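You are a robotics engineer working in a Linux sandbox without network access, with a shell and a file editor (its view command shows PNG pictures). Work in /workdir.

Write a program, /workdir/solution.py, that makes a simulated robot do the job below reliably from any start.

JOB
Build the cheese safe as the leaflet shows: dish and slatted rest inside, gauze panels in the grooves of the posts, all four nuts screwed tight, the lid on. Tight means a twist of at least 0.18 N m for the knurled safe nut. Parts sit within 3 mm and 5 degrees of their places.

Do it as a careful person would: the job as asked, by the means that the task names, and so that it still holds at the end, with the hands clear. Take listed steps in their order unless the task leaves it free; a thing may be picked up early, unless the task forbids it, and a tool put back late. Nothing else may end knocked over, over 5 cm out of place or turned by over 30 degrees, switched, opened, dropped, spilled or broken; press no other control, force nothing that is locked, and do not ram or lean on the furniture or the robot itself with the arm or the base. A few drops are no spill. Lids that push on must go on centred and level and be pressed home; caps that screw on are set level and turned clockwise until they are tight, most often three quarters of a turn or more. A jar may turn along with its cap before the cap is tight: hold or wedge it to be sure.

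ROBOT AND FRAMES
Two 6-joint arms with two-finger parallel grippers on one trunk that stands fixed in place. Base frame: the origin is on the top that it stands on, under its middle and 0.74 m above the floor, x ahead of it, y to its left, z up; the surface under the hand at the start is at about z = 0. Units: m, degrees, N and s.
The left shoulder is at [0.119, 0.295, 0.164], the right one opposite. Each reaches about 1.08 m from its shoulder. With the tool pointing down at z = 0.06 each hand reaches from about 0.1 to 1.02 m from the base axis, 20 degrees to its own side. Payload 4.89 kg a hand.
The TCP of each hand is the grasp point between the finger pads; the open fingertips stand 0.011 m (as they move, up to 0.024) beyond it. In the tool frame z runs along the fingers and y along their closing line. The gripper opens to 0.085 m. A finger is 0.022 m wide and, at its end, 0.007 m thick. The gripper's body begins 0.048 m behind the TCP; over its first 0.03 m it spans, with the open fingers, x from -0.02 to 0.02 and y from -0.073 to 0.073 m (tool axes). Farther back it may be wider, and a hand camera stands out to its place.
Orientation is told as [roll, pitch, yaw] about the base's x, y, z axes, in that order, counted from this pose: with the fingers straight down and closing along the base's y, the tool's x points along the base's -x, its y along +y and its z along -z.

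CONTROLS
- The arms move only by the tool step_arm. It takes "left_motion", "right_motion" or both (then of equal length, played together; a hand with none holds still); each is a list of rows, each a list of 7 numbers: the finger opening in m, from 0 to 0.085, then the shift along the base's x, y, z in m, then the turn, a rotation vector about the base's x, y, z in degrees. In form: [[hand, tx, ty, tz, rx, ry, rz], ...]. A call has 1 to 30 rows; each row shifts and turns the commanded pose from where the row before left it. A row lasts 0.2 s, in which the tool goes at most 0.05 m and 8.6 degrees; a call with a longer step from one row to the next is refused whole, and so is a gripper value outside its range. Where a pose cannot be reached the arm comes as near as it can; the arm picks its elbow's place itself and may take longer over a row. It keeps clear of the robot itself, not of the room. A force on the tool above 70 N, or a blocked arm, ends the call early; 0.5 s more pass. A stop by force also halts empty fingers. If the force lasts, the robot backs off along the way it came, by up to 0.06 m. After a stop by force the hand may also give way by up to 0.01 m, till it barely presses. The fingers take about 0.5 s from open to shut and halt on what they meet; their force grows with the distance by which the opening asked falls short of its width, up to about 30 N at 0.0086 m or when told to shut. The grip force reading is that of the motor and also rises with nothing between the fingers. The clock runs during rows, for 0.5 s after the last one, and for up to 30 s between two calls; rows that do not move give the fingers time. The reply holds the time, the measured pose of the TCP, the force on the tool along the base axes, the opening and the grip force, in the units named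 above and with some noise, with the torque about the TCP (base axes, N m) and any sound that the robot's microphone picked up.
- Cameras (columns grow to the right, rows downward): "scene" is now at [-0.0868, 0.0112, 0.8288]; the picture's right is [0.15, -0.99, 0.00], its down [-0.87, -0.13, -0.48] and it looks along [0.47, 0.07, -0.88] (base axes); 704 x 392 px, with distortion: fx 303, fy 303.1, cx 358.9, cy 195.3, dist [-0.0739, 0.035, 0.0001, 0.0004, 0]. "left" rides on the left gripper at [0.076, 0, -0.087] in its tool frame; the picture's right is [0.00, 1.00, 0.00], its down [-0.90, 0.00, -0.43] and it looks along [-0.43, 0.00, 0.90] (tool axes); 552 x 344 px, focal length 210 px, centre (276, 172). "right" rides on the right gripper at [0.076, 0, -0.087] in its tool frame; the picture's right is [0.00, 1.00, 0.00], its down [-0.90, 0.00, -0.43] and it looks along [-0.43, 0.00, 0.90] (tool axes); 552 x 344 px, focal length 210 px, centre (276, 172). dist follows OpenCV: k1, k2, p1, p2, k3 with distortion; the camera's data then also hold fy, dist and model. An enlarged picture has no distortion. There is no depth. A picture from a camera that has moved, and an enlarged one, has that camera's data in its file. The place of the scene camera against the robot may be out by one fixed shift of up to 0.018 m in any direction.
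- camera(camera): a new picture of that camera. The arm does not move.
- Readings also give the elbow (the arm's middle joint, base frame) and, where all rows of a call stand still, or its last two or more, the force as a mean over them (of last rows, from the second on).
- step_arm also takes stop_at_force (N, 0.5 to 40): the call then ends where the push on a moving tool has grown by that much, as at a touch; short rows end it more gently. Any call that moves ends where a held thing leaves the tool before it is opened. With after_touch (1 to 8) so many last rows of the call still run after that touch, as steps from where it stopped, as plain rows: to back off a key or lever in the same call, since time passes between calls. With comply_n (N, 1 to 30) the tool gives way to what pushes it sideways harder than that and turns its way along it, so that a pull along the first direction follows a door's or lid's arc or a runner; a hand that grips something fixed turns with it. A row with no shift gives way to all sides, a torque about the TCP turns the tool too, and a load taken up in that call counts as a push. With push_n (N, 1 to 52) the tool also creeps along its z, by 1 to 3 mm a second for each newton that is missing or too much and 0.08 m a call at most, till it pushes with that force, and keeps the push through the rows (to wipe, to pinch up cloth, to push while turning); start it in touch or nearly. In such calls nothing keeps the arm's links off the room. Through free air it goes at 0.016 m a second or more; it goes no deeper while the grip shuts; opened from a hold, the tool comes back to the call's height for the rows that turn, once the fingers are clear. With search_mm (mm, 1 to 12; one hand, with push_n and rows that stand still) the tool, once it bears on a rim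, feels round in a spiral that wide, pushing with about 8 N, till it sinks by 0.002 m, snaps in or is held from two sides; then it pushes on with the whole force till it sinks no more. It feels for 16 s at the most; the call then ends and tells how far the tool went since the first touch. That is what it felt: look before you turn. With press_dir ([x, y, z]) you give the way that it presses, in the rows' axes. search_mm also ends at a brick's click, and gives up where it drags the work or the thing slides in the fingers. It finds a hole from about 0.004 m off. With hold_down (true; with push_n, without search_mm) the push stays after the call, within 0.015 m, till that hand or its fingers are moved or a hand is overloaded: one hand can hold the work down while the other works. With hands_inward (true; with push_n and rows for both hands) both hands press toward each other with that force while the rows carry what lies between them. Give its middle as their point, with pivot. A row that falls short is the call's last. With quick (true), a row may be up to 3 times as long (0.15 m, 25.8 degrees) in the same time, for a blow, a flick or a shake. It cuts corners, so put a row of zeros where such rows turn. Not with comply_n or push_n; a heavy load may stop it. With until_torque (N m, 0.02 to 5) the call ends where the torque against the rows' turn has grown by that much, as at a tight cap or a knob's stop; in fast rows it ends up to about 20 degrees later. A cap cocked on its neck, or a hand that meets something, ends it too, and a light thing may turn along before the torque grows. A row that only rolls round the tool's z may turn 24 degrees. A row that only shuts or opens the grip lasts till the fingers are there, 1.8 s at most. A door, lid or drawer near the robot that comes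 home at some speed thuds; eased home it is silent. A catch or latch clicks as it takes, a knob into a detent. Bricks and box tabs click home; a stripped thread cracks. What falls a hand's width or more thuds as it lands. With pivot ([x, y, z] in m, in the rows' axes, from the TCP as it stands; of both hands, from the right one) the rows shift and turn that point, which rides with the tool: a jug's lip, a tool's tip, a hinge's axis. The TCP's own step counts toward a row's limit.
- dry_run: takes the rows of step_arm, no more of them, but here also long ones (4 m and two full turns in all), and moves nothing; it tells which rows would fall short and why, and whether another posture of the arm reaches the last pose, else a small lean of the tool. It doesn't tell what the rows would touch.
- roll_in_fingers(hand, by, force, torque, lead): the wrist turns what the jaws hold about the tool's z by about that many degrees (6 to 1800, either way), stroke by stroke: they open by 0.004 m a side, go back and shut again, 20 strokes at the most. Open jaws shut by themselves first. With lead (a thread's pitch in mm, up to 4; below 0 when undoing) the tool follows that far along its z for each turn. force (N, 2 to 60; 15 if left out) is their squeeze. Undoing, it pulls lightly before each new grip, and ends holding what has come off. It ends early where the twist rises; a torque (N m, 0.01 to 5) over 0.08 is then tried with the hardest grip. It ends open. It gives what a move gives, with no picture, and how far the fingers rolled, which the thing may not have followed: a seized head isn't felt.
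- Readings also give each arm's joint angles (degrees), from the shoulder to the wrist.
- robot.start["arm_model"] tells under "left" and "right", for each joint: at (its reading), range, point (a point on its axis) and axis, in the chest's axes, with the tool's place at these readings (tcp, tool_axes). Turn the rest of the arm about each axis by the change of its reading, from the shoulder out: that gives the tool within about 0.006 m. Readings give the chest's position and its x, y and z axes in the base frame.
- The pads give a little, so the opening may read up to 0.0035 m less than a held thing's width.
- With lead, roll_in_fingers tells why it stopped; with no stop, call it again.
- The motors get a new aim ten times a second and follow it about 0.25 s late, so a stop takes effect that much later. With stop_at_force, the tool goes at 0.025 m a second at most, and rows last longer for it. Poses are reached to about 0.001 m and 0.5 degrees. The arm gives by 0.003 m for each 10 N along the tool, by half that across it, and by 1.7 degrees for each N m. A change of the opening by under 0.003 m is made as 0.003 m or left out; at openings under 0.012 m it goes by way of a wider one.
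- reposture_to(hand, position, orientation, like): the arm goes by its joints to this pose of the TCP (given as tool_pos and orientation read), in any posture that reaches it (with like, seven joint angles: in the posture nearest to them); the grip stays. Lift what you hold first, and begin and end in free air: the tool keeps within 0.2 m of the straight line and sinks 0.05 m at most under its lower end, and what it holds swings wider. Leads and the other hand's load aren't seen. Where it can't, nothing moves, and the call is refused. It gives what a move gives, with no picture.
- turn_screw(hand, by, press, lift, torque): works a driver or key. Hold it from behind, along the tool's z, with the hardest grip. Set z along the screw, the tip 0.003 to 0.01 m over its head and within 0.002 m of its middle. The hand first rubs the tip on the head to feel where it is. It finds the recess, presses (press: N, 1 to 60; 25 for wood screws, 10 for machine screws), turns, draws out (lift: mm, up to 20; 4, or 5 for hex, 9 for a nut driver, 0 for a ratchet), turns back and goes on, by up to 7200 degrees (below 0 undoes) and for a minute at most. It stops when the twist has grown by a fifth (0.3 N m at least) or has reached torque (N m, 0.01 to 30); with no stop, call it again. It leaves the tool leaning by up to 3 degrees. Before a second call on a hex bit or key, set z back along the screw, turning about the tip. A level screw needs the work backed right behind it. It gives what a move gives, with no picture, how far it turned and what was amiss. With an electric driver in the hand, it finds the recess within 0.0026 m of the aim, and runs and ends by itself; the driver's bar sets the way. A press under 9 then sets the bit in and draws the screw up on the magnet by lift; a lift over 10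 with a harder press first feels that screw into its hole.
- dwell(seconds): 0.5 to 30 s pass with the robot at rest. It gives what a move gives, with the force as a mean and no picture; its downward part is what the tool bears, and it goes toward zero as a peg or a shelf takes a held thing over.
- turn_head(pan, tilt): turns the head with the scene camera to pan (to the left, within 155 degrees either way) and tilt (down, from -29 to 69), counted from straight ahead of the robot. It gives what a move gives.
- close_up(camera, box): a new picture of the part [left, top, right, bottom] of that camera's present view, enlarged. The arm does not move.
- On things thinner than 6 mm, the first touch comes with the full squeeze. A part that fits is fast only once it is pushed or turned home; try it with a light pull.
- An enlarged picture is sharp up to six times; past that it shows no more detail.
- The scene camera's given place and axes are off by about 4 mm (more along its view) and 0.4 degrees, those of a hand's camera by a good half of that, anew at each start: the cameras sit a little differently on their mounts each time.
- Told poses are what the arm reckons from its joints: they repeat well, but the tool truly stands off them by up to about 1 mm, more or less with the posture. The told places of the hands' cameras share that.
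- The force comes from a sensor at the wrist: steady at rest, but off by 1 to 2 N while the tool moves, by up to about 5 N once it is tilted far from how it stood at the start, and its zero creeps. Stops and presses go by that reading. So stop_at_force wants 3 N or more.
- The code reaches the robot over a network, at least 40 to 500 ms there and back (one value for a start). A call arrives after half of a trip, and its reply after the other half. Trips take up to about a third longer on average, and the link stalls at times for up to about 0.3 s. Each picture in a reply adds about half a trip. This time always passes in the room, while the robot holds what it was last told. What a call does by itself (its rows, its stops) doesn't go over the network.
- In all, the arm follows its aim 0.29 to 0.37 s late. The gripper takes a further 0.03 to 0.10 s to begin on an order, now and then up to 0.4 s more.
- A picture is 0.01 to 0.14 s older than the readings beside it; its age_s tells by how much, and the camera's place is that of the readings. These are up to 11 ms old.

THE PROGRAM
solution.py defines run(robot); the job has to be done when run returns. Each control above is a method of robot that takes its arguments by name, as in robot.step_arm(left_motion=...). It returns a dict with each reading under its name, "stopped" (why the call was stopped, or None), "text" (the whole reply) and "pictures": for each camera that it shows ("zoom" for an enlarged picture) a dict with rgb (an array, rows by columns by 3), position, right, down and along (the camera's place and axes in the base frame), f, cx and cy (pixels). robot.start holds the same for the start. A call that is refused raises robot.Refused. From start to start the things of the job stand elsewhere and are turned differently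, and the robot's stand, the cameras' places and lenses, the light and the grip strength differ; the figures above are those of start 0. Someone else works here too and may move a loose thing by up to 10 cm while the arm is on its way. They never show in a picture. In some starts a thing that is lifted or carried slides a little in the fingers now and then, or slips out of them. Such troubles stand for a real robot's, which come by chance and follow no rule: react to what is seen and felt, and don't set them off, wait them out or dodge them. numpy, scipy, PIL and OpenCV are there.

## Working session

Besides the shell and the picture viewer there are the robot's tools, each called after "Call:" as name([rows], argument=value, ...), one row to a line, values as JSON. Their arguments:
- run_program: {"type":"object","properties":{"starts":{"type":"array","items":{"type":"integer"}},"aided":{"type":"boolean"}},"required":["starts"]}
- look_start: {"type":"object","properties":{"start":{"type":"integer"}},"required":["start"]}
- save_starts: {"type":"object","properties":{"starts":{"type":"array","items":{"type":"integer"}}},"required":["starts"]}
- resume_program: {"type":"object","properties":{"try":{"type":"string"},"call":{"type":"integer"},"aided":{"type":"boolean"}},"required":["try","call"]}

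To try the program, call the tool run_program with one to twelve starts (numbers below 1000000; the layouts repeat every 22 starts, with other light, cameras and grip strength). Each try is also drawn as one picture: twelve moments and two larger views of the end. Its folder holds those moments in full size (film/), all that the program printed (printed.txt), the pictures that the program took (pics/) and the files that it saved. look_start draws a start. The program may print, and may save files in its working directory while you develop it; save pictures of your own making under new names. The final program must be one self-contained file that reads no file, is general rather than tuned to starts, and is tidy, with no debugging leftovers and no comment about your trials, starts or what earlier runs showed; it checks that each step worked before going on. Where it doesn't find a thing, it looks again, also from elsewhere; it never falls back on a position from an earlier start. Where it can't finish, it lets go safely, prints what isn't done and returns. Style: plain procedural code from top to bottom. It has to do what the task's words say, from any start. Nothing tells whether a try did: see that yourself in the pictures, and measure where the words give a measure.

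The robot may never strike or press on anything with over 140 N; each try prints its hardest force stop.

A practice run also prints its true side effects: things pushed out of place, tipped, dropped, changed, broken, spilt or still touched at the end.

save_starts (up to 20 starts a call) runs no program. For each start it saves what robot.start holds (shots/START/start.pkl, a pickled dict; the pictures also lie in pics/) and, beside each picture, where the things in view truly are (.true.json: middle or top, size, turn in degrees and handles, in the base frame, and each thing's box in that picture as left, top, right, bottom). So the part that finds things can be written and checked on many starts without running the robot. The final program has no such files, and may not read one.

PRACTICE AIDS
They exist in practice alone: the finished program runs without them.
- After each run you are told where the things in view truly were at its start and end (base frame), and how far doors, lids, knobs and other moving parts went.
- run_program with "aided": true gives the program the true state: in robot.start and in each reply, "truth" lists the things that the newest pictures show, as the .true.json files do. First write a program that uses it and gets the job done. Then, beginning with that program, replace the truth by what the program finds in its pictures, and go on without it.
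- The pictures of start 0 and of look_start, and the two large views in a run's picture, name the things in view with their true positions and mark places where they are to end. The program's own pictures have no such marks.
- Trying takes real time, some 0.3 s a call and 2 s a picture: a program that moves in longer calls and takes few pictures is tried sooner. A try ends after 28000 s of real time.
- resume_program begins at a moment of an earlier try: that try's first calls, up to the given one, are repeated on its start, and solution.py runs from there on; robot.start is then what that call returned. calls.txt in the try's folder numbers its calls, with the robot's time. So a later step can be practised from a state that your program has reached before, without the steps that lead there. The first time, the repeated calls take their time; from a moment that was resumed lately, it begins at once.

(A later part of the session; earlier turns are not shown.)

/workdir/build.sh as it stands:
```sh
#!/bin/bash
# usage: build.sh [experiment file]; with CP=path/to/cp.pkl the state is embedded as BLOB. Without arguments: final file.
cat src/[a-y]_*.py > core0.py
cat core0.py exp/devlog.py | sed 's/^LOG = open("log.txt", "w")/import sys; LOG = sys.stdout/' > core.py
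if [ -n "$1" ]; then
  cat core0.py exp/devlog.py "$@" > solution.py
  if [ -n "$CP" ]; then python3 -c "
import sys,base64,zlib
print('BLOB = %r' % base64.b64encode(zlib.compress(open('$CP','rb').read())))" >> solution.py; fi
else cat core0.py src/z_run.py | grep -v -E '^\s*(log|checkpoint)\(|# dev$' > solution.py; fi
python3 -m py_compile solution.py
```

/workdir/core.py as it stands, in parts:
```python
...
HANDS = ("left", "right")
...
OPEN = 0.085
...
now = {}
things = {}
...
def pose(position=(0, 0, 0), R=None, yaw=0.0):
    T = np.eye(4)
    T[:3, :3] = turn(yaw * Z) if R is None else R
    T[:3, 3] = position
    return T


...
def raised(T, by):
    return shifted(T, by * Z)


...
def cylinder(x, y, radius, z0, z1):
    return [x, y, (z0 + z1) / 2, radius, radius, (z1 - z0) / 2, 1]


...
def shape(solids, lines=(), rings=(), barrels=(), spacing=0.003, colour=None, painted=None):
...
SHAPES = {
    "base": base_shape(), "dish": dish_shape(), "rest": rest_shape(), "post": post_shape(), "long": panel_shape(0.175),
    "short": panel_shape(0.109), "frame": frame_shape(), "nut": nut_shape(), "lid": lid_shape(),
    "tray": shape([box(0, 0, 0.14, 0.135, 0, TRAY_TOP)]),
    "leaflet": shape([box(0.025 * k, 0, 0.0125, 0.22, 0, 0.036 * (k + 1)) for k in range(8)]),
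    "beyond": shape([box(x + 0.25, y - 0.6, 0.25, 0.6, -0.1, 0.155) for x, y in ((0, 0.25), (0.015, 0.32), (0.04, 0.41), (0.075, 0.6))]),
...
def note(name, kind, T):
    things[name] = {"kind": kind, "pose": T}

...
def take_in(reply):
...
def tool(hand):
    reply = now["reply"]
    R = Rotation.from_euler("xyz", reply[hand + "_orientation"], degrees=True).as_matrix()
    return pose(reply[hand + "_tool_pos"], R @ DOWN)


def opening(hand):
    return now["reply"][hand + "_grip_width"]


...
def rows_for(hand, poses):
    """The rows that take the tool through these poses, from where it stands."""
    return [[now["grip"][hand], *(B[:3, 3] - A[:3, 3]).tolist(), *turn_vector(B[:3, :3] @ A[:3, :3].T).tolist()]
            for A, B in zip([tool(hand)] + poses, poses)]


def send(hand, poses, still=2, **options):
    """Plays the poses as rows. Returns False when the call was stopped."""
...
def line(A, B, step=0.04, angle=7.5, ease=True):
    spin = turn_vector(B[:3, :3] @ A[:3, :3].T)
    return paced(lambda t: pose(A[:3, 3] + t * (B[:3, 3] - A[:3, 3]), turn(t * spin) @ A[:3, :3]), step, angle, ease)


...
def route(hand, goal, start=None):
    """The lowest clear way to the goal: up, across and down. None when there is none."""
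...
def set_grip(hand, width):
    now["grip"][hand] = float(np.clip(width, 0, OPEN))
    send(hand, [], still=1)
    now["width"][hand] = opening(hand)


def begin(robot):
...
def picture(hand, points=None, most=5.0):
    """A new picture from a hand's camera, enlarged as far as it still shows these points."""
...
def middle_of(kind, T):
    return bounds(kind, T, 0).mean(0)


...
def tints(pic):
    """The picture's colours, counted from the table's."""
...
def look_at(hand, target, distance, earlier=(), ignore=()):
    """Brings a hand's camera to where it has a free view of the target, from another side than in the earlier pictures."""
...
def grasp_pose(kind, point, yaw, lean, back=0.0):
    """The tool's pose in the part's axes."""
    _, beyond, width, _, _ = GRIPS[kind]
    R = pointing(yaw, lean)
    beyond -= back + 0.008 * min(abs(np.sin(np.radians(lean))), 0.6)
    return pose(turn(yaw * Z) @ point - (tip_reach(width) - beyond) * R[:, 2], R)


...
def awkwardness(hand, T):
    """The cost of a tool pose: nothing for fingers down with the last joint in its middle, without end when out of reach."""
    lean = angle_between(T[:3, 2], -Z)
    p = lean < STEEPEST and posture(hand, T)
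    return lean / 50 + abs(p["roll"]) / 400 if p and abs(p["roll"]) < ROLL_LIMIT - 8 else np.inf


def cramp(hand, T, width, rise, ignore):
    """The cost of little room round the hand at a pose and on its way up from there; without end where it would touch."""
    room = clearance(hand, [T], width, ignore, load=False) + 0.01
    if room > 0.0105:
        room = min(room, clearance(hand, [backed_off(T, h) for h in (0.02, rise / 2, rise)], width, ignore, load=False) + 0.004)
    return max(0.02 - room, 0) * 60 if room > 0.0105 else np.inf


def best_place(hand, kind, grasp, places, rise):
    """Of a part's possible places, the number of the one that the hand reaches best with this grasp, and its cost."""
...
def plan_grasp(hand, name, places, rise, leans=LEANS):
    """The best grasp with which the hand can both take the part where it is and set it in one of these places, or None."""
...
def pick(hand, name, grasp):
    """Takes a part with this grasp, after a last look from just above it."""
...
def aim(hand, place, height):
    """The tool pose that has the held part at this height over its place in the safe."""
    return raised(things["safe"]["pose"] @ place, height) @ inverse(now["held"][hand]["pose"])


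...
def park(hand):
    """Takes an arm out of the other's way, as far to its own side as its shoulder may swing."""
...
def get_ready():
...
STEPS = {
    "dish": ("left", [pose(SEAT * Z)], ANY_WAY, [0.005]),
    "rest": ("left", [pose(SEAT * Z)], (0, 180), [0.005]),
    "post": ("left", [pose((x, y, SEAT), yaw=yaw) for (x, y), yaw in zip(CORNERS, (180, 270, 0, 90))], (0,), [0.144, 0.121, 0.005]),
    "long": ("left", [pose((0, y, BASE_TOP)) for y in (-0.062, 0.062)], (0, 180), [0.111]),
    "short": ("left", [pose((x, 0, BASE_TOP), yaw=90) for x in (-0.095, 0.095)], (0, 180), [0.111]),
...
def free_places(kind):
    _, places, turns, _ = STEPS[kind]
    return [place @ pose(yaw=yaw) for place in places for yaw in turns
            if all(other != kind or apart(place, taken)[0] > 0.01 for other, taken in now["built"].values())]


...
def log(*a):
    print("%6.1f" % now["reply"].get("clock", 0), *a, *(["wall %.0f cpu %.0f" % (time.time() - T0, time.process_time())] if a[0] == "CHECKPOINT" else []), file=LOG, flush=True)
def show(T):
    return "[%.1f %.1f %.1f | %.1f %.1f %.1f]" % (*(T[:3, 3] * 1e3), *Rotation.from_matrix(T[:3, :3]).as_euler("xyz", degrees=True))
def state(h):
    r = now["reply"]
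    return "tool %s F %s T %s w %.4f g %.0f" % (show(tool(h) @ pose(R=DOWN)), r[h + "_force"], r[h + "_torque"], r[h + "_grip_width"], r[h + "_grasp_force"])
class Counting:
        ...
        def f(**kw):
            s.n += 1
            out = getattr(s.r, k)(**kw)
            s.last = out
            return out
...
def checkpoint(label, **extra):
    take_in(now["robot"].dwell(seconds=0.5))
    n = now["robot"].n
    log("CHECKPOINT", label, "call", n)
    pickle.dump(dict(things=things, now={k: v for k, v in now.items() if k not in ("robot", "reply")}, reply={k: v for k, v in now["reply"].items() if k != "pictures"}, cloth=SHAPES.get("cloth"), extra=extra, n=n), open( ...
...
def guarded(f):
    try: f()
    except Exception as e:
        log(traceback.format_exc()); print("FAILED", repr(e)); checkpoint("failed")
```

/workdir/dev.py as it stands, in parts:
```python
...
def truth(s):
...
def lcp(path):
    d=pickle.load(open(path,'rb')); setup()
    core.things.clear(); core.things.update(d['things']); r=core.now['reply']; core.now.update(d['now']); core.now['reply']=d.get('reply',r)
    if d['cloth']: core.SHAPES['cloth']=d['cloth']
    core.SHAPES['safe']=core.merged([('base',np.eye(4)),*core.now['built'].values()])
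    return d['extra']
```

```bash
cd /workdir && cat exp/devlog.py exp/s1.py exp/n1.py dev.py lg.sh why.py ed.py mont.py; nproc; free -g
```

```text
import pickle, base64, zlib, time, traceback
LOG = open("log.txt", "w")
T0 = time.time()
def log(*a):
    print("%6.1f" % now["reply"].get("clock", 0), *a, *(["wall %.0f cpu %.0f" % (time.time() - T0, time.process_time())] if a[0] == "CHECKPOINT" else []), file=LOG, flush=True)
def show(T):
    return "[%.1f %.1f %.1f | %.1f %.1f %.1f]" % (*(T[:3, 3] * 1e3), *Rotation.from_matrix(T[:3, :3]).as_euler("xyz", degrees=True))
def state(h):
    r = now["reply"]
    return "tool %s F %s T %s w %.4f g %.0f" % (show(tool(h) @ pose(R=DOWN)), r[h + "_force"], r[h + "_torque"], r[h + "_grip_width"], r[h + "_grasp_force"])
class Counting:
    def __init__(s, r, n=0): s.r, s.n, s.start, s.Refused = r, n, r.start, r.Refused
    def __getattr__(s, k):
        def f(**kw):
            s.n += 1
            out = getattr(s.r, k)(**kw)
            s.last = out
            return out
        return f
def checkpoint(label, **extra):
    take_in(now["robot"].dwell(seconds=0.5))
    n = now["robot"].n
    log("CHECKPOINT", label, "call", n)
    pickle.dump(dict(things=things, now={k: v for k, v in now.items() if k not in ("robot", "reply")}, reply={k: v for k, v in now["reply"].items() if k != "pictures"}, cloth=SHAPES.get("cloth"), extra=extra, n=n), open("cp_%d.pkl" % n, "wb"))
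def restore(robot, blob):
    d = pickle.loads(zlib.decompress(base64.b64decode(blob)))
    things.clear(); things.update(d["things"]); now.clear(); now.update(d["now"]); now.update(robot=Counting(robot, d["n"]), reply=robot.start)
    if d["cloth"]: SHAPES["cloth"] = d["cloth"]
    SHAPES["safe"] = merged([("base", np.eye(4)), *now["built"].values()])
    return d["extra"]
def guarded(f):
    try: f()
    except Exception as e:
        log(traceback.format_exc()); print("FAILED", repr(e)); checkpoint("failed")
def run(robot):
    begin(Counting(robot))
    def body():
        get_ready()
        checkpoint("ready")
        install("left", "dish", "dish")
        install("left", "rest", "rest")
        for kind in ("post", "long", "short"):
            for name in sorted([n for n in things if n.startswith(kind)], key=lambda n: things[n]["pose"][1, 3]):
                install("left", name, kind)
        park("left")
        install("right", "frame", "frame")
    guarded(body)
def tell(r):
    log("   >>", r["stopped"], {k: v for k, v in r.items() if not k.startswith(("left_", "right_", "chest", "text", "pict", "stopped", "head"))}, state("right"))
def run(robot):
    ex = restore(robot, BLOB)
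    things["furniture"]["pose"] = pose(things["tray"]["pose"][:3, 3] + (0.335, 0.335, 0))
    def body():
        hand = "right"
        install("right", "frame", "frame")
        for n in things:
            if n.startswith("brass"): log(n, show(things[n]["pose"]))
        name = min([n for n in things if n.startswith("brass")], key=lambda n: np.linalg.norm(things[n]["pose"][:2, 3] - (0.39, -0.236)))
        look_at(hand, things[name]["pose"][:3, 3] + 0.01 * Z, 0.16, ignore=[name])
        measure(hand, name, 0.004)
        places = free_places("nut")
        there = [things["safe"]["pose"] @ p for p in places]
        grasp = plan_grasp(hand, name, there, 0.05, leans=())
        pick(hand, name, grasp)
        place = places[best_place(hand, "nut", grasp, there, 0.05)[1]]
        line_up(hand, place, 0.028)
        checkpoint("nut lined up", place=place)
        log(creep(hand, aim(hand, place, -0.002), 0.001, 4.0), show(miss(hand, place)), state(hand))
        picture(hand, bounds("nut", things[name]["pose"], 0.02))
        for k in range(4):
            r = take_in(now["robot"].step_arm(right_motion=[[0, 0, 0, 0, 0, 0, -5]] * 8 + [[0] * 7] * 2, push_n=4, until_torque=0.1))
            tell(r); log(show(miss(hand, place)))
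        for k in range(4):
            r = take_in(now["robot"].roll_in_fingers(hand=hand, by=720, force=15, torque=0.25, lead=1.0))
            tell(r); log(r["text"][-500:])
            picture(hand, bounds("nut", things["safe"]["pose"] @ place, 0.02))
    guarded(body)
import json,cv2,numpy as np,glob,os
def load(path):
    path=path.replace('.png','')
    d=json.load(open(path+'.json'))
    d={k:(np.array(v) if isinstance(v,list) else v) for k,v in d.items()}
    d['rgb']=cv2.imread(path+'.png')[:,:,::-1].copy()
    return d
def back(pic,uv,z):
    uv=np.atleast_2d(np.array(uv,float))
    r=pic['along']+((uv[:,:1]-pic['cx'])*pic['right']+(uv[:,1:]-pic['cy'])*pic['down'])/pic['f']
    return pic['position']+r*((z-pic['position'][2])/r[:,2:])
def proj(pic,P):
    d=np.asarray(P,float)-pic['position']; z=d@pic['along']
    return np.stack([pic['cx']+pic['f']*(d@pic['right'])/z, pic['cy']+pic['f']*(d@pic['down'])/z],-1)
def rect(pic,c,ex,ey,w,h,res,grid=None):
    """picture on the plane through c spanned by ex (right), ey (down); w,h,res,grid in mm"""
    X,Y=np.meshgrid(np.arange(-w/2,w/2,res),np.arange(-h/2,h/2,res))
    P=np.array(c)+X[...,None]*1e-3*np.array(ex)+Y[...,None]*1e-3*np.array(ey)
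    uv=proj(pic,P).astype(np.float32)-0.5
    im=cv2.remap(pic['rgb'][:,:,::-1],uv[...,0],uv[...,1],cv2.INTER_CUBIC)
    if grid:
        H,W=im.shape[:2]
        for k in range(-int(w/2/grid),int(w/2/grid)+1):
            x=int(round((k*grid+w/2)/res)); 
            for y in range(-int(h/2/grid),int(h/2/grid)+1): cv2.circle(im,(x,int(round((y*grid+h/2)/res))),1,(255,255,0) if (k%5 or y%5) else (0,0,255),-1)
    return im
import core,pickle
def setup(start=0):
    class Rb: pass
    r=Rb(); r.start=pickle.load(open('/workdir/shots/0/start.pkl','rb')); core.begin(r)
def lpic(path,hand,width=0.085,tool=None):
    d=load(path); p=core.as_picture(hand,d); p['tool']=p['told']@core.inverse(core.CAMERA) if tool is None else tool; p['width']=width; p['rgb']=d['rgb']; return p
def truth(s):
    T={}
    for ss in (s%22,s%22+22):
      for c in ('scene','left','right'):
        try: L=json.load(open(f'/workdir/shots/{ss}/pics/000_{c}.true.json'))['things']
        except: continue
        for t in L:
            if t['centre'] not in [u['centre'] for u in T.get(t['name'],[])]: T.setdefault(t['name'],[]).append(t)
    return T
def draw(pic,items,scale=2,im=None):
    if im is None:
        im=np.clip(np.exp(pic['log'])-8,0,255).astype(np.uint8)[:,:,::-1]
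        im=cv2.resize(im,None,fx=scale,fy=scale,interpolation=cv2.INTER_CUBIC)
    for k,(kind,T) in enumerate(items):
        P,_=core.edges_in_view(kind,T,pic,core.solids_of([]))
        for u in (core.project(pic,P)+0.5)*scale-0.5: 
            x,y=int(round(u[0])),int(round(u[1])); im[y,x]=[(255,255,0),(255,0,255),(0,255,0),(0,0,255)][k%4]
            if scale>=2: im[y,x+1]=im[y,x]
    return im
def grid(ims,cols):
    h=max(i.shape[0] for i in ims);w=max(i.shape[1] for i in ims); rows=(len(ims)+cols-1)//cols
    M=np.zeros((rows*h,cols*w,3),np.uint8)
    for k,i in enumerate(ims): M[k//cols*h:k//cols*h+i.shape[0],k%cols*w:k%cols*w+i.shape[1]]=i
    return M
def rect2(pic,T,c,ex,ey,w,h,res,grid=10):
    """rectified view on a plane given in the part's frame (mm), with a grid"""
    X,Y=np.meshgrid(np.arange(-w/2,w/2,res),np.arange(-h/2,h/2,res))
    P=core.apply(T,np.array(c)*1e-3+X[...,None]*1e-3*np.array(ex)+Y[...,None]*1e-3*np.array(ey))
    uv=core.project(pic,P).astype(np.float32)
    im=cv2.remap(np.ascontiguousarray(pic['rgb'][:,:,::-1]),uv[...,0],uv[...,1],cv2.INTER_CUBIC)
    for k in range(-int(w/2/grid),int(w/2/grid)+1):
        for y in range(-int(h/2/grid),int(h/2/grid)+1): cv2.circle(im,(int(round((k*grid+w/2)/res)),int(round((y*grid+h/2)/res))),1,(255,255,0) if (k%5 or y%5) else (0,0,255),-1)
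    return im
def prof(pic,T,a,b,along=(0,0,0),n=3):
    """edge positions (mm along a->b) in the part's frame"""
    a,b=np.array(a)*1e-3,np.array(b)*1e-3; L=np.linalg.norm(b-a); t=np.arange(0,L,0.0001)
    c=0
    for k in np.linspace(-1,1,9):
        P=core.apply(T,a+t[:,None]*(b-a)/L+k*np.array(along)*1e-3); c=c+core.sample(core.blurred(pic,0.8),core.project(pic,P)[None])[0]/9
    g=np.linalg.norm(np.gradient(c,axis=0),axis=1)*10
    i=[k for k in range(3,len(g)-3) if g[k]==g[max(0,k-5):k+6].max()]
    i=sorted(sorted(i,key=lambda k:-g[k])[:n]); ax=np.argmax(np.abs(b-a))
    return [(round(float((a+t[k]*(b-a)/L)[ax]*1e3),1),round(float(g[k]),2)) for k in i]
KIND={'cheese safe base':'base','grooved safe post':'post','long gauze panel':'long','short gauze panel':'short','little vinegar dish':'dish','slatted cheese rest':'rest','safe top frame':'frame','cheese safe lid':'lid','knurled safe nut':'nut'}
def tposes(s):
    out=[]
    for n,L in truth(s).items():
        if n in KIND:
            for t in L:
                if any(k==KIND[n] and np.linalg.norm(T[:2,3]-t['centre'][:2])<.004 for k,T,_ in out): continue
                out.append((KIND[n],core.pose((*t['centre'][:2],t['centre'][2]-t['size'][2]/2),yaw=t['yaw']),t['tilt']))
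    return out
def rpics(run,s):
    out=[]
    for f in sorted(glob.glob(f'/workdir/runs/{run}_start{s}/pics/*.png')):
        if '/000_' in f: continue
        d=json.load(open(f[:-4]+'.json')); out.append(f)
    return out
def lcp(path):
    d=pickle.load(open(path,'rb')); setup()
    core.things.clear(); core.things.update(d['things']); r=core.now['reply']; core.now.update(d['now']); core.now['reply']=d.get('reply',r)
    if d['cloth']: core.SHAPES['cloth']=d['cloth']
    core.SHAPES['safe']=core.merged([('base',np.eye(4)),*core.now['built'].values()])
    return d['extra']
#!/bin/bash
# lg.sh run start [from-pattern] : log without the fit lines
grep -v '   fit ' runs/$1_start$2/log.txt | sed -E -e 's/stopped in row/row/; s/the force on the tool changed by as much as was asked; *(the *)?[a-z]*/touch/; s/ w 0\.0([0-9]{3}) g [0-9]+/ w\1/' ${NT:+-e 's/tool \[[^]]*\] //'} | awk -v p="$3" 'p==""||f||$0~p{f=1;print}' | grep -v -E '^  |^Trace|^$' | cut -c1-${W:-200}
from dev import *
import core,time,sys
from core import *
class R:
    def dry_run(s,**k): return {'text':''}
def why(f,hand,name,leans=(0,-15,15,-28,28)):
    lcp(f); now['robot']=R(); kind=things[name]['kind']; part=things[name]['pose']; print(f,name,show(part))
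    pts,_,_,wide,yaws=GRIPS[kind]
    there=[things['safe']['pose']@p for p in free_places(kind)]
    def near(T,w,ig=()):
        return [(n,round(clearance(hand,[T],w,[m for m in things if m!=n],load=False)*1e3,1)) for n in things if n not in ig and clearance(hand,[T],w,[m for m in things if m!=n],load=False)<min(.01,clearance(hand,[T],w,list(things))-1e-6)]
    for p in pts:
      for yaw in list(yaws)[::max(1,len(yaws)//4)]:
        for lean in leans:
            g=grasp_pose(kind,p,yaw,lean); T=part@g
            a=awkwardness(hand,T)
            if a<9: print(p,yaw,lean,'%.2f'%a,'self %.1f'%(1e3*solid_gap(moved(g,hand_spheres(wide)),placed(SHAPES[kind]['solids'],np.eye(4)))),near(T,wide,[name]),'cramp %.2f'%cramp(hand,T,wide,.06,[name]),'place %.2f'%best_place(hand,kind,g,there,.06)[0],near(there[0]@g,GRIPS[kind][2]+.009))
if __name__=='__main__':
    why(sys.argv[1],sys.argv[2],sys.argv[3],eval(sys.argv[4]) if len(sys.argv)>4 else (0,-15,15))
def sub(f,a,b,n=1):
    p='/workdir/src/'+f; s=open(p).read()
    assert s.count(a)>=1,(f,a[:60],s.count(a))
    assert n!=1 or s.count(a)==1,(f,a[:60],s.count(a))
    open(p,'w').write(s.replace(a,b))
def func(f,name,new):
    """replace a top-level function"""
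    import re
    p='/workdir/src/'+f; s=open(p).read()
    a=s.index('def '+name+'('); m=re.search(r'\n\n\n(?=\S)|\n*\Z',s[a:])
    b=a+m.start()
    if new.strip(): s=s[:a]+new.strip('\n')+s[b:]
    else: s=s[:a]+s[b:].lstrip('\n')
    open(p,'w').write(s)
import sys,cv2,numpy as np
def mont(files,out,cols=2,scale=1.0,labels=True):
    ims=[cv2.imread(f) for f in files]
    h=max(i.shape[0] for i in ims);w=max(i.shape[1] for i in ims)
    rows=(len(ims)+cols-1)//cols
    M=np.zeros((rows*h,cols*w,3),np.uint8)
    for k,i in enumerate(ims):
        if labels: cv2.putText(i,files[k][-28:],(3,12),0,0.4,(0,255,255),1)
        M[k//cols*h:k//cols*h+i.shape[0],k%cols*w:k%cols*w+i.shape[1]]=i
    if scale!=1: M=cv2.resize(M,None,fx=scale,fy=scale,interpolation=cv2.INTER_AREA if scale<1 else cv2.INTER_CUBIC)
    cv2.imwrite(out,M)
if __name__=='__main__':
    mont(sys.argv[4:],sys.argv[1],int(sys.argv[2]),float(sys.argv[3]))
2
               total        used        free      shared  buff/cache   available
Mem:               3           0           3           0           0           3
Swap:              0           0           0
```

View /workdir/start0/pics/000_scene.png

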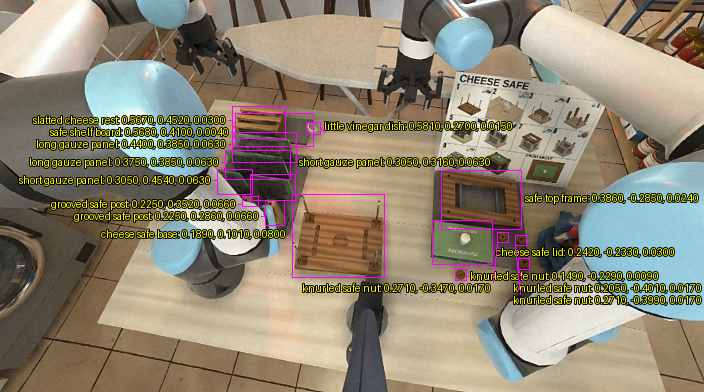

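```bash
cd /workdir && cat > nuts_tab.py <<'EOF'
from dev import *
for s in range(22):
    T=truth(s)
    fr=T.get('safe top frame',[{}])[0].get('centre')
    lid=T.get('cheese safe lid',[{}])[0]
    print(s,'frame',np.round(fr,3) if fr else None,'lid',np.round(lid.get('centre',[0]),3),lid.get('yaw'),lid.get('tilt'))
    seen=[]
    for t in T.get('knurled safe nut',[]):
        if any(np.linalg.norm(np.array(t['centre'])-u)<.004 for u in seen): continue
        seen.append(np.array(t['centre']))
        print('     ',np.round(t['centre'],3),'tilt',t['tilt'],'yaw',t['yaw'],t['size'])
print(set(k for s in range(22) for k in truth(s)))
print(truth(0)['knurled safe nut'][0])
EOF
python3 nuts_tab.py
```

```text
0 frame [ 0.386 -0.285  0.024] lid [ 0.242 -0.233  0.03 ] -90.0 0
      [ 0.149 -0.229  0.009] tilt 0 yaw 124.0 [0.027, 0.027, 0.017]
      [ 0.205 -0.401  0.017] tilt 0 yaw 96.0 [0.027, 0.027, 0.017]
      [ 0.271 -0.347  0.017] tilt 0 yaw -90.0 [0.027, 0.027, 0.017]
      [ 0.271 -0.399  0.017] tilt 0 yaw -90.0 [0.027, 0.027, 0.017]
1 frame [ 0.386 -0.285  0.024] lid [ 0.242 -0.233  0.03 ] -90.0 0
      [ 0.215 -0.399  0.017] tilt 0 yaw -90.0 [0.027, 0.027, 0.017]
      [ 0.271 -0.347  0.017] tilt 0 yaw -90.0 [0.027, 0.027, 0.017]
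      [ 0.26  -0.416  0.017] tilt 0 yaw 38.0 [0.027, 0.027, 0.017]
      [ 0.096 -0.29   0.009] tilt 0 yaw -128.0 [0.027, 0.027, 0.017]
2 frame [ 0.386 -0.185  0.024] lid [ 0.242 -0.133  0.03 ] -90.0 0
      [ 0.146 -0.157  0.009] tilt 0 yaw -39.0 [0.027, 0.027, 0.017]
      [ 0.215 -0.299  0.017] tilt 0 yaw -90.0 [0.027, 0.027, 0.017]
      [ 0.271 -0.247  0.017] tilt 0 yaw -90.0 [0.027, 0.027, 0.017]
      [ 0.255 -0.331  0.012] tilt 50 yaw -58.0 [0.027, 0.027, 0.017]
3 frame [ 0.436 -0.285  0.024] lid [ 0.292 -0.233  0.03 ] -90.0 0
      [ 0.265 -0.399  0.017] tilt 0 yaw -90.0 [0.027, 0.027, 0.017]
      [ 0.321 -0.347  0.017] tilt 0 yaw -90.0 [0.027, 0.027, 0.017]
      [ 0.321 -0.399  0.017] tilt 0 yaw -90.0 [0.027, 0.027, 0.017]
      [ 0.099 -0.274  0.009] tilt 0 yaw -4.0 [0.027, 0.027, 0.017]
4 frame [ 0.436 -0.235  0.024] lid [ 0.292 -0.183  0.03 ] -90.0 0
      [ 0.265 -0.349  0.017] tilt 0 yaw -90.0 [0.027, 0.027, 0.017]
      [ 0.419 -0.089  0.01 ] tilt 8 yaw 127.0 [0.027, 0.027, 0.017]
      [ 0.309 -0.379  0.012] tilt 50 yaw 11.0 [0.027, 0.027, 0.017]
5 frame [ 0.436 -0.335  0.024] lid [ 0.292 -0.283  0.03 ] -90.0 0
      [ 0.21  -0.43   0.009] tilt 0 yaw -160.0 [0.027, 0.027, 0.017]
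      [ 0.277 -0.421  0.017] tilt 0 yaw 100.0 [0.027, 0.027, 0.017]
      [ 0.321 -0.397  0.017] tilt 0 yaw -90.0 [0.027, 0.027, 0.017]
6 frame [ 0.386 -0.285  0.024] lid [ 0.242 -0.233  0.03 ] -90.0 0
      [ 0.089 -0.274  0.009] tilt 0 yaw -4.0 [0.027, 0.027, 0.017]
      [ 0.176 -0.392  0.009] tilt 0 yaw 153.0 [0.027, 0.027, 0.017]
      [ 0.271 -0.347  0.017] tilt 0 yaw -90.0 [0.027, 0.027, 0.017]
      [ 0.271 -0.399  0.017] tilt 0 yaw -90.0 [0.027, 0.027, 0.017]
7 frame [ 0.436 -0.235  0.024] lid [ 0.292 -0.183  0.03 ] -90.0 0
      [ 0.246 -0.356  0.017] tilt 0 yaw 89.0 [0.027, 0.027, 0.017]
      [ 0.321 -0.297  0.017] tilt 0 yaw -90.0 [0.027, 0.027, 0.017]
      [ 0.321 -0.349  0.017] tilt 0 yaw -90.0 [0.027, 0.027, 0.017]
8 frame [ 0.436 -0.285  0.024] lid [ 0.292 -0.233  0.03 ] -90.0 0
      [ 0.064 -0.219  0.009] tilt 0 yaw -147.0 [0.027, 0.027, 0.017]
      [ 0.241 -0.394  0.017] tilt 0 yaw -30.0 [0.027, 0.027, 0.017]
      [ 0.321 -0.347  0.017] tilt 0 yaw -90.0 [0.027, 0.027, 0.017]
      [ 0.321 -0.399  0.017] tilt 0 yaw -90.0 [0.027, 0.027, 0.017]
9 frame [ 0.436 -0.335  0.024] lid [ 0.292 -0.283  0.03 ] -90.0 0
      [ 0.23 -0.46  0.01] tilt 8 yaw 58.0 [0.027, 0.027, 0.017]
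      [ 0.321 -0.397  0.017] tilt 0 yaw -90.0 [0.027, 0.027, 0.017]
      [ 0.321 -0.449  0.017] tilt 0 yaw -90.0 [0.027, 0.027, 0.017]
10 frame [ 0.436 -0.185  0.024] lid [ 0.292 -0.133  0.03 ] -90.0 0
      [ 0.15  -0.145  0.009] tilt 0 yaw 36.0 [0.027, 0.027, 0.017]
      [ 0.244 -0.313  0.017] tilt 0 yaw -121.0 [0.027, 0.027, 0.017]
      [ 0.313 -0.253  0.017] tilt 0 yaw 44.0 [0.027, 0.027, 0.017]
11 frame [ 0.386 -0.285  0.024] lid [ 0.242 -0.233  0.03 ] -90.0 0
      [ 0.401 -0.136  0.009] tilt 0 yaw 173.0 [0.027, 0.027, 0.017]
      [ 0.271 -0.347  0.017] tilt 0 yaw -90.0 [0.027, 0.027, 0.017]
      [ 0.271 -0.399  0.017] tilt 0 yaw -90.0 [0.027, 0.027, 0.017]
12 frame [ 0.386 -0.235  0.024] lid [ 0.242 -0.183  0.03 ] -90.0 0
      [ 0.225 -0.342  0.017] tilt 0 yaw -102.0 [0.027, 0.027, 0.017]
      [ 0.271 -0.297  0.017] tilt 0 yaw -90.0 [0.027, 0.027, 0.017]
      [ 0.271 -0.349  0.017] tilt 0 yaw -90.0 [0.027, 0.027, 0.017]
13 frame [ 0.386 -0.185  0.024] lid [ 0.242 -0.133  0.03 ] -90.0 0
      [ 0.197 -0.255  0.017] tilt 0 yaw 10.0 [0.027, 0.027, 0.017]
      [ 0.215 -0.299  0.017] tilt 0 yaw -90.0 [0.027, 0.027, 0.017]
      [ 0.256 -0.248  0.017] tilt 0 yaw 43.0 [0.027, 0.027, 0.017]
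      [ 0.271 -0.299  0.017] tilt 0 yaw -90.0 [0.027, 0.027, 0.017]
14 frame [ 0.386 -0.185  0.024] lid [ 0.242 -0.133  0.03 ] -90.0 0
      [ 0.079 -0.22   0.009] tilt 0 yaw -10.0 [0.027, 0.027, 0.017]
      [ 0.204 -0.335  0.013] tilt 90 yaw -4.0 [0.027, 0.027, 0.017]
      [ 0.37  -0.34   0.013] tilt 90 yaw 180.0 [0.027, 0.027, 0.017]
      [ 0.271 -0.299  0.017] tilt 0 yaw -90.0 [0.027, 0.027, 0.017]
15 frame [ 0.436 -0.385  0.024] lid [ 0.292 -0.333  0.03 ] -90.0 0
      [ 0.39  -0.236  0.009] tilt 0 yaw 86.0 [0.027, 0.027, 0.017]
      [ 0.321 -0.499  0.017] tilt 0 yaw -90.0 [0.027, 0.027, 0.017]
      [ 0.16  -0.379  0.009] tilt 0 yaw 120.0 [0.027, 0.027, 0.017]
      [ 0.275 -0.491  0.017] tilt 0 yaw 19.0 [0.027, 0.027, 0.017]
16 frame [ 0.436 -0.335  0.024] lid [ 0.292 -0.283  0.03 ] -90.0 0
      [ 0.234 -0.479  0.01 ] tilt 8 yaw 87.0 [0.027, 0.027, 0.017]
      [ 0.321 -0.397  0.017] tilt 0 yaw -90.0 [0.027, 0.027, 0.017]
      [ 0.321 -0.449  0.017] tilt 0 yaw -90.0 [0.027, 0.027, 0.017]
      [ 0.149 -0.321  0.009] tilt 0 yaw 179.0 [0.027, 0.027, 0.017]
17 frame [ 0.386 -0.335  0.024] lid [ 0.242 -0.283  0.03 ] -90.0 0
      [ 0.09  -0.298  0.009] tilt 0 yaw 138.0 [0.027, 0.027, 0.017]
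      [ 0.271 -0.397  0.017] tilt 0 yaw -90.0 [0.027, 0.027, 0.017]
      [ 0.261 -0.446  0.017] tilt 0 yaw 60.0 [0.027, 0.027, 0.017]
18 frame [ 0.436 -0.235  0.024] lid [ 0.292 -0.183  0.03 ] -90.0 0
      [ 0.162 -0.219  0.009] tilt 0 yaw -120.0 [0.027, 0.027, 0.017]
      [ 0.259 -0.361  0.017] tilt 0 yaw -39.0 [0.027, 0.027, 0.017]
      [ 0.44 -0.09  0.01] tilt 8 yaw 63.0 [0.027, 0.027, 0.017]
19 frame [ 0.386 -0.385  0.024] lid [ 0.242 -0.333  0.03 ] -90.0 0
      [ 0.191 -0.494  0.017] tilt 0 yaw -124.0 [0.027, 0.027, 0.017]
      [ 0.271 -0.447  0.017] tilt 0 yaw -90.0 [0.027, 0.027, 0.017]
      [ 0.271 -0.499  0.017] tilt 0 yaw -90.0 [0.027, 0.027, 0.017]
20 frame [ 0.386 -0.285  0.024] lid [ 0.242 -0.233  0.03 ] -90.0 0
      [ 0.134 -0.22   0.009] tilt 0 yaw -178.0 [0.027, 0.027, 0.017]
      [ 0.215 -0.399  0.017] tilt 0 yaw -90.0 [0.027, 0.027, 0.017]
      [ 0.271 -0.347  0.017] tilt 0 yaw -90.0 [0.027, 0.027, 0.017]
21 frame [ 0.336 -0.335  0.024] lid [ 0.192 -0.283  0.03 ] -90.0 0
      [ 0.179 -0.465  0.017] tilt 0 yaw -83.0 [0.027, 0.027, 0.017]
      [ 0.221 -0.397  0.017] tilt 0 yaw -90.0 [0.027, 0.027, 0.017]
      [ 0.221 -0.449  0.017] tilt 0 yaw -90.0 [0.027, 0.027, 0.017]
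{'short gauze panel', 'slatted cheese rest', 'cheese safe leaflet', 'iron heat dial', 'safe top frame', 'grooved safe post', 'long gauze panel', 'cheese safe base', 'safe shelf board', 'linen napkin', 'little vinegar dish', 'cheese safe lid', 'safe panel board', 'knurled safe nut'}
{'name': 'knurled safe nut', 'centre': [0.149, -0.229, 0.009], 'size': [0.027, 0.027, 0.017], 'yaw': 124.0, 'tilt': 0, 'foot_top_z': [0.0, 0.017], 'box': [455, 269, 466, 280]}
```

```bash
cd /workdir && ./build.sh exp/s1.py && ls runs | tail -30 | tr '\n' ' ' && cat > reach_nuts.py <<'EOF'
from dev import *
from core import *
import core
class R:
    def dry_run(s,**k): return {'text':''}
lcp('runs/019_start146/cp_364.pkl'); now['robot']=R()
print(now['foot'], {n:show(t['pose']) for n,t in things.items()})
print(show(tool('left')),show(tool('right')))
for n in [n for n in things if n.startswith('brass')]: things.pop(n)
import time
for xy in [(0.149,-0.229),(0.096,-0.29),(0.064,-0.219),(0.079,-0.22),(0.089,-0.274),(0.09,-0.298),(0.149,-0.321),(0.16,-0.379),(0.176,-0.392),(0.19,-.494)]:
    note('nut','nut',pose((*xy,0)))
    for hand in HANDS:
        res={}
        for lean in (0,15,-15,28,-28,40,-40,52,-52):
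            ok=[yaw for yaw in range(0,360,20) if awkwardness(hand,things['nut']['pose']@grasp_pose('nut',(0,0,.0105),yaw,lean))<9 and cramp(hand,things['nut']['pose']@grasp_pose('nut',(0,0,.0105),yaw,lean),.038,.06,['nut','lid','tray','frame','cloth'])<0.3]
            res[lean]=len(ok)
        print(xy,hand,res)
EOF
python3 reach_nuts.py
```

```text
014_start126 015_start121 015_start122 015_start124 015_start125 015_start127 015_start128 016_start121 017_start121 018_start121 018_start122 018_start124 018_start125 018_start126 018_start127 018_start128 019_start132 019_start134 019_start135 019_start136 019_start137 019_start140 019_start142 019_start145 019_start146 019_start147 019_start150 019_start153 020_start147 021_start147 {'left': array([0.0601, 0.42  , 0.    ]), 'right': array([ 0.0601, -0.42  ,  0.    ])} {'mast': '[-19.9 0.0 0.0 | 0.0 0.0 0.0]', 'table': '[0.0 0.0 0.0 | 0.0 0.0 0.0]', 'safe': '[410.7 150.4 -0.4 | 0.0 -0.0 89.9]', 'frame': '[392.1 -185.4 16.3 | -0.2 -0.2 90.0]', 'lid': '[248.3 -132.9 7.5 | 0.1 -0.4 89.9]', 'tray': '[336.1 -185.4 0.0 | 0.0 0.0 0.0]', 'leaflet': '[496.1 -260.4 0.0 | 0.0 0.0 0.0]', 'furniture': '[671.1 14.6 0.0 | 0.0 0.0 0.0]', 'cloth': '[0.0 0.0 0.0 | 0.0 0.0 0.0]', 'brass 0': '[278.3 -301.2 0.0 | 0.0 0.0 0.0]', 'brass 1': '[210.8 -334.1 0.0 | 0.0 0.0 0.0]', 'brass 2': '[375.1 -340.1 0.0 | 0.0 0.0 0.0]', 'brass 3': '[92.2 -219.0 0.0 | 0.0 0.0 0.0]', 'rack': '[331.3 483.1 -2.8 | -0.1 0.2 0.1]'}
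[500.6 549.2 370.2 | -179.9 -0.2 179.5] [500.6 -250.5 370.4 | 180.0 0.2 180.0]
(0.149, -0.229) left {0: 0, 15: 0, -15: 0, 28: 0, -28: 0, 40: 0, -40: 0, 52: 0, -52: 0}
(0.149, -0.229) right {0: 0, 15: 0, -15: 0, 28: 0, -28: 0, 40: 0, -40: 0, 52: 0, -52: 0}
(0.096, -0.29) left {0: 0, 15: 0, -15: 0, 28: 0, -28: 0, 40: 0, -40: 0, 52: 0, -52: 0}
(0.096, -0.29) right {0: 0, 15: 0, -15: 0, 28: 0, -28: 0, 40: 0, -40: 0, 52: 0, -52: 0}
(0.064, -0.219) left {0: 0, 15: 0, -15: 0, 28: 0, -28: 0, 40: 0, -40: 0, 52: 0, -52: 0}
(0.064, -0.219) right {0: 0, 15: 0, -15: 0, 28: 0, -28: 0, 40: 0, -40: 0, 52: 0, -52: 0}
(0.079, -0.22) left {0: 0, 15: 0, -15: 0, 28: 0, -28: 0, 40: 0, -40: 0, 52: 0, -52: 0}
(0.079, -0.22) right {0: 0, 15: 0, -15: 0, 28: 0, -28: 0, 40: 0, -40: 0, 52: 0, -52: 0}
(0.089, -0.274) left {0: 0, 15: 0, -15: 0, 28: 0, -28: 0, 40: 0, -40: 0, 52: 0, -52: 0}
(0.089, -0.274) right {0: 0, 15: 0, -15: 0, 28: 0, -28: 0, 40: 0, -40: 0, 52: 0, -52: 0}
(0.09, -0.298) left {0: 0, 15: 0, -15: 0, 28: 0, -28: 0, 40: 0, -40: 0, 52: 0, -52: 0}
(0.09, -0.298) right {0: 0, 15: 0, -15: 0, 28: 0, -28: 0, 40: 0, -40: 0, 52: 0, -52: 0}
(0.149, -0.321) left {0: 0, 15: 0, -15: 0, 28: 0, -28: 0, 40: 0, -40: 0, 52: 0, -52: 0}
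(0.149, -0.321) right {0: 0, 15: 0, -15: 0, 28: 0, -28: 0, 40: 0, -40: 0, 52: 0, -52: 0}
(0.16, -0.379) left {0: 0, 15: 0, -15: 0, 28: 0, -28: 0, 40: 0, -40: 0, 52: 0, -52: 0}
(0.16, -0.379) right {0: 0, 15: 0, -15: 0, 28: 0, -28: 0, 40: 0, -40: 0, 52: 0, -52: 0}
(0.176, -0.392) left {0: 0, 15: 0, -15: 0, 28: 0, -28: 0, 40: 0, -40: 0, 52: 0, -52: 0}
(0.176, -0.392) right {0: 0, 15: 0, -15: 0, 28: 0, -28: 0, 40: 0, -40: 0, 52: 0, -52: 0}
(0.19, -0.494) left {0: 0, 15: 0, -15: 0, 28: 0, -28: 0, 40: 0, -40: 0, 52: 0, -52: 0}
(0.19, -0.494) right {0: 0, 15: 0, -15: 0, 28: 0, -28: 0, 40: 0, -40: 0, 52: 0, -52: 0}
```

```bash
cd /workdir && sed -i "s/\['nut','lid','tray','frame','cloth'\])<0.3/['nut','lid','tray','frame','cloth','table'])<0.5/" reach_nuts.py && python3 reach_nuts.py | tail -20
```

```text
(0.149, -0.229) left {0: 0, 15: 0, -15: 0, 28: 0, -28: 4, 40: 5, -40: 5, 52: 3, -52: 3}
(0.149, -0.229) right {0: 0, 15: 7, -15: 5, 28: 9, -28: 6, 40: 7, -40: 2, 52: 8, -52: 2}
(0.096, -0.29) left {0: 0, 15: 0, -15: 0, 28: 0, -28: 0, 40: 0, -40: 0, 52: 0, -52: 0}
(0.096, -0.29) right {0: 0, 15: 0, -15: 0, 28: 2, -28: 3, 40: 6, -40: 4, 52: 5, -52: 1}
(0.064, -0.219) left {0: 0, 15: 0, -15: 0, 28: 0, -28: 0, 40: 0, -40: 0, 52: 0, -52: 1}
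(0.064, -0.219) right {0: 0, 15: 6, -15: 5, 28: 6, -28: 3, 40: 4, -40: 1, 52: 6, -52: 2}
(0.079, -0.22) left {0: 0, 15: 0, -15: 0, 28: 0, -28: 0, 40: 0, -40: 0, 52: 0, -52: 1}
(0.079, -0.22) right {0: 0, 15: 5, -15: 3, 28: 6, -28: 4, 40: 6, -40: 1, 52: 5, -52: 1}
(0.089, -0.274) left {0: 0, 15: 0, -15: 0, 28: 0, -28: 0, 40: 0, -40: 0, 52: 0, -52: 0}
(0.089, -0.274) right {0: 0, 15: 0, -15: 0, 28: 4, -28: 4, 40: 6, -40: 4, 52: 6, -52: 2}
(0.09, -0.298) left {0: 0, 15: 0, -15: 0, 28: 0, -28: 0, 40: 0, -40: 0, 52: 0, -52: 0}
(0.09, -0.298) right {0: 0, 15: 0, -15: 0, 28: 2, -28: 3, 40: 5, -40: 3, 52: 5, -52: 1}
(0.149, -0.321) left {0: 0, 15: 0, -15: 0, 28: 0, -28: 0, 40: 0, -40: 0, 52: 2, -52: 2}
(0.149, -0.321) right {0: 0, 15: 0, -15: 0, 28: 3, -28: 3, 40: 5, -40: 4, 52: 7, -52: 4}
(0.16, -0.379) left {0: 0, 15: 0, -15: 0, 28: 0, -28: 0, 40: 0, -40: 0, 52: 0, -52: 0}
(0.16, -0.379) right {0: 0, 15: 0, -15: 0, 28: 0, -28: 0, 40: 3, -40: 3, 52: 5, -52: 2}
(0.176, -0.392) left {0: 0, 15: 0, -15: 0, 28: 0, -28: 0, 40: 0, -40: 0, 52: 2, -52: 2}
(0.176, -0.392) right {0: 0, 15: 0, -15: 0, 28: 1, -28: 3, 40: 4, -40: 4, 52: 7, -52: 4}
(0.19, -0.494) left {0: 0, 15: 0, -15: 0, 28: 0, -28: 0, 40: 0, -40: 0, 52: 0, -52: 0}
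(0.19, -0.494) right {0: 0, 15: 0, -15: 0, 28: 4, -28: 4, 40: 7, -40: 4, 52: 8, -52: 3}
```

```bash
cd /workdir && cat > t10.py <<'EOF'
from dev import *
from core import *
for d in sorted(glob.glob('runs/019_*')):
    s=int(d.split('start')[1]); f=sorted(glob.glob(d+'/cp_*.pkl'),key=lambda f:int(f.split('_')[-1][:-4]))[0]
    lcp(f); tr=[]
    for t in truth(s).get('knurled safe nut',[]):
        if not any(np.linalg.norm(np.array(t['centre'])-u)<.004 for u in tr): tr.append(np.array(t['centre']))
    sp=[t['pose'][:3,3] for n,t in things.items() if n.startswith('brass')]
    print(s,s%22,[(tuple(np.round(p[:2],3)),'%.0f'%(1e3*min(np.linalg.norm((p-u)[:2]) for u in tr))) for p in sp].__repr__().replace('np.float64',''), 'missed',[tuple(u[:2]) for u in tr if min([np.linalg.norm((p-u)[:2]) for p in sp]+[1])>.025].__repr__().replace('np.float64',''))
EOF
python3 t10.py; ls runs/019_start140/pics | head -20
```

```text
132 0 [(((0.204), (-0.407)), '6'), (((0.271), (-0.404)), '5'), (((0.272), (-0.351)), '4'), (((0.149), (-0.23)), '1')] missed []
134 2 [(((0.218), (-0.299)), '3'), (((0.274), (-0.247)), '3'), (((0.259), (-0.33)), '4')] missed [((0.146), (-0.157))]
135 3 [(((0.32), (-0.401)), '2'), (((0.264), (-0.401)), '2'), (((0.099), (-0.273)), '1'), (((0.321), (-0.349)), '2')] missed []
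136 4 [(((0.266), (-0.355)), '6'), (((0.42), (-0.091)), '2'), (((0.309), (-0.379)), '0')] missed []
137 5 [(((0.272), (-0.429)), '9'), (((0.205), (-0.433)), '6'), (((0.317), (-0.458)), '55'), (((0.317), (-0.405)), '9')] missed []
140 8 [(((0.243), (-0.398)), '4'), (((0.323), (-0.35)), '4'), (((0.323), (-0.402)), '4')] missed [((0.064), (-0.219))]
142 10 [(((0.246), (-0.317)), '5'), (((0.323), (-0.303)), '51'), (((0.316), (-0.257)), '4'), (((0.152), (-0.147)), '3')] missed []
145 13 [(((0.271), (-0.303)), '4'), (((0.214), (-0.303)), '4'), (((0.196), (-0.259)), '4'), (((0.256), (-0.251)), '3')] missed []
146 14 [(((0.278), (-0.301)), '8'), (((0.211), (-0.334)), '7'), (((0.375), (-0.34)), '5'), (((0.092), (-0.219)), '13')] missed []
147 15 [(((0.156), (-0.381)), '4'), (((0.272), (-0.498)), '8'), (((0.319), (-0.506)), '7'), (((0.389), (-0.236)), '1')] missed []
150 18 [(((0.262), (-0.369)), '8'), (((0.325), (-0.356)), '66'), (((0.163), (-0.222)), '3'), (((0.442), (-0.091)), '2')] missed []
153 21 [(((0.217), (-0.406)), '10'), (((0.215), (-0.459)), '11'), (((0.173), (-0.475)), '12')] missed []
000_left.json
000_left.png
000_right.json
000_right.png
000_scene.json
000_scene.png
005_right.json
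005_right.png
006_zoom.json
006_zoom.png
007_zoom.json
007_zoom.png
008_zoom.json
008_zoom.png
011_left.json
011_left.png
012_zoom.json
012_zoom.png
013_zoom.json
013_zoom.png
```

```bash
cd /workdir && cat > exp/c1.py <<'EOF'
import copy
NAMES = {'post': 'grooved safe post', 'long': 'long gauze panel', 'short': 'short gauze panel', 'dish': 'little vinegar dish', 'rest': 'slatted cheese rest', 'frame': 'safe top frame', 'lid': 'cheese safe lid', 'nut': 'knurled safe nut'}
DATA = []
def grab(label, hand, points=None):
    pic = picture(hand, points)
    lite = {k: v for k, v in pic.items() if k not in ("log", "blurred")}
    lite["rgb"] = np.uint8(np.round(np.exp(pic["log"]) - 8))
    tints(pic)
    DATA.append(dict(label=label, pic=lite, truth=now["robot"].last.get("truth"), things=copy.deepcopy(things), table=now.get(("table", hand))))
    pickle.dump(DATA, open("data.pkl", "wb"))
    return pic
def cube(c, r):
    return c + r * np.array(list(itertools.product((-1, 1), repeat=3)))
def views(label, hand, c, dist, r, ignore):
    pics = []
    for k in range(3):
        if look_at(hand, c, dist, pics, ignore):
            pics.append(grab(label, hand, cube(c, r)))
    log("views", label, len(pics))
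def drop(hand, name, mid, rng):
    kind = things[name]["kind"]
    places, entries = free_places(kind), STEPS[kind][3]
    there = [things["safe"]["pose"] @ place for place in places]
    grasp = plan_grasp(hand, name, there, entries[0] + 0.03)
    if grasp is None:
        return log("no grasp", name)
    pick(hand, name, grasp)
    place = places[best_place(hand, kind, grasp, there, entries[0] + 0.03)[1]]
    wide = opening(hand) + 0.005
    if mid:
        rows = rows_for(hand, route(hand, aim(hand, place, entries[0] + 0.026)))[:30]
        k = int(rng.uniform(0.15, 0.8) * len(rows))
        for r in rows[k:]: r[0] = wide
        take_in(now["robot"].step_arm(**{hand + "_motion": rows[:k + 4]}))
    now["held"][hand] = None
    set_grip(hand, wide)
    log("dropped", name, "mid" if mid else "lift", state(hand), now["reply"].get("sound"))
    last = things.pop(name)["pose"][:3, 3]
    send(hand, line(tool(hand), raised(tool(hand), max(0.3 - tool(hand)[2, 3], 0.03))))
    set_grip(hand, OPEN)
    pics = []
    for k in range(3):
        if look_at(hand, last * (1, 1, 0), 0.38, pics):
            pics.append(grab("wide " + name, hand))
    others = [middle_of(kind, t["pose"]) for t in things.values() if t["kind"] == kind]
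    T = [t for d in DATA[-3:] for t in (d["truth"]["things"] if isinstance(d["truth"], dict) else d["truth"]) if t["name"] == NAMES[kind] and all(np.linalg.norm(t["centre"] - o) > 0.015 for o in others)]
    if not T:
        return log("not in view", name)
    t = T[-1]
    log("TRUTH", name, {k: t[k] for k in t if k not in ("name", "box", "size")}, "from", np.round(last, 3))
    c = np.array(t["centre"]); r = max(t["size"]) * 0.62
    SHAPES["junk" + name] = shape([cylinder(c[0], c[1], r, 0, t["foot_top_z"][1])])
    note("junk" + name, "junk" + name, np.eye(4))
    views("near " + name, hand, c, 0.12 + 1.4 * r, r + 0.01, ["junk" + name])
def run(robot):
    begin(Counting(robot))
    rng = np.random.default_rng(int(robot.start["left_tool_pos"][0] * 1e4))
    def body():
        get_ready()
        checkpoint("ready")
        for group in (["dish", "rest"], ["post"], ["long", "short"]):
            kind = rng.choice(group)
            names = sorted([n for n in things if things[n]["kind"] == kind], key=lambda n: things[n]["pose"][1, 3])
            try:
                if names: drop("left", names[0], rng.random() < 0.55, rng)
            except Trouble as e:
                log("TROUBLE", e)
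                if now["held"]["left"]: raise
        park("left")
        hand = "right"
        tray = things["tray"]["pose"][:3, 3]
        for c in (tray + (-0.08, -0.05, 0), np.array([0.11, -0.25, 0]), tray + (0.05, 0.12, 0), tray + (0, -0.16, 0)):
            if look_at(hand, c, 0.32):
                grab("nuts wide", hand)
        T = [t for d in DATA for t in (d["truth"]["things"] if isinstance(d["truth"], dict) else d["truth"]) if t["name"] == NAMES["nut"]]
        seen = []
        for t in T:
            c = np.array(t["centre"])
            if all(np.linalg.norm(c - u) > 0.01 for u in seen):
                seen.append(c)
                if t["tilt"] or c[0] < 0.2 or len(seen) < 2:
                    views("nut %d" % len(seen), hand, c + rng.normal(0, 0.003, 3), 0.16, 0.03, [n for n in things if n.startswith("brass")])
        checkpoint("nuts seen")
        drop("right", rng.choice(["lid", "frame"]), rng.random() < 0.55, rng)
    guarded(body)
EOF
./build.sh exp/c1.py
```

```text
(no output)
```

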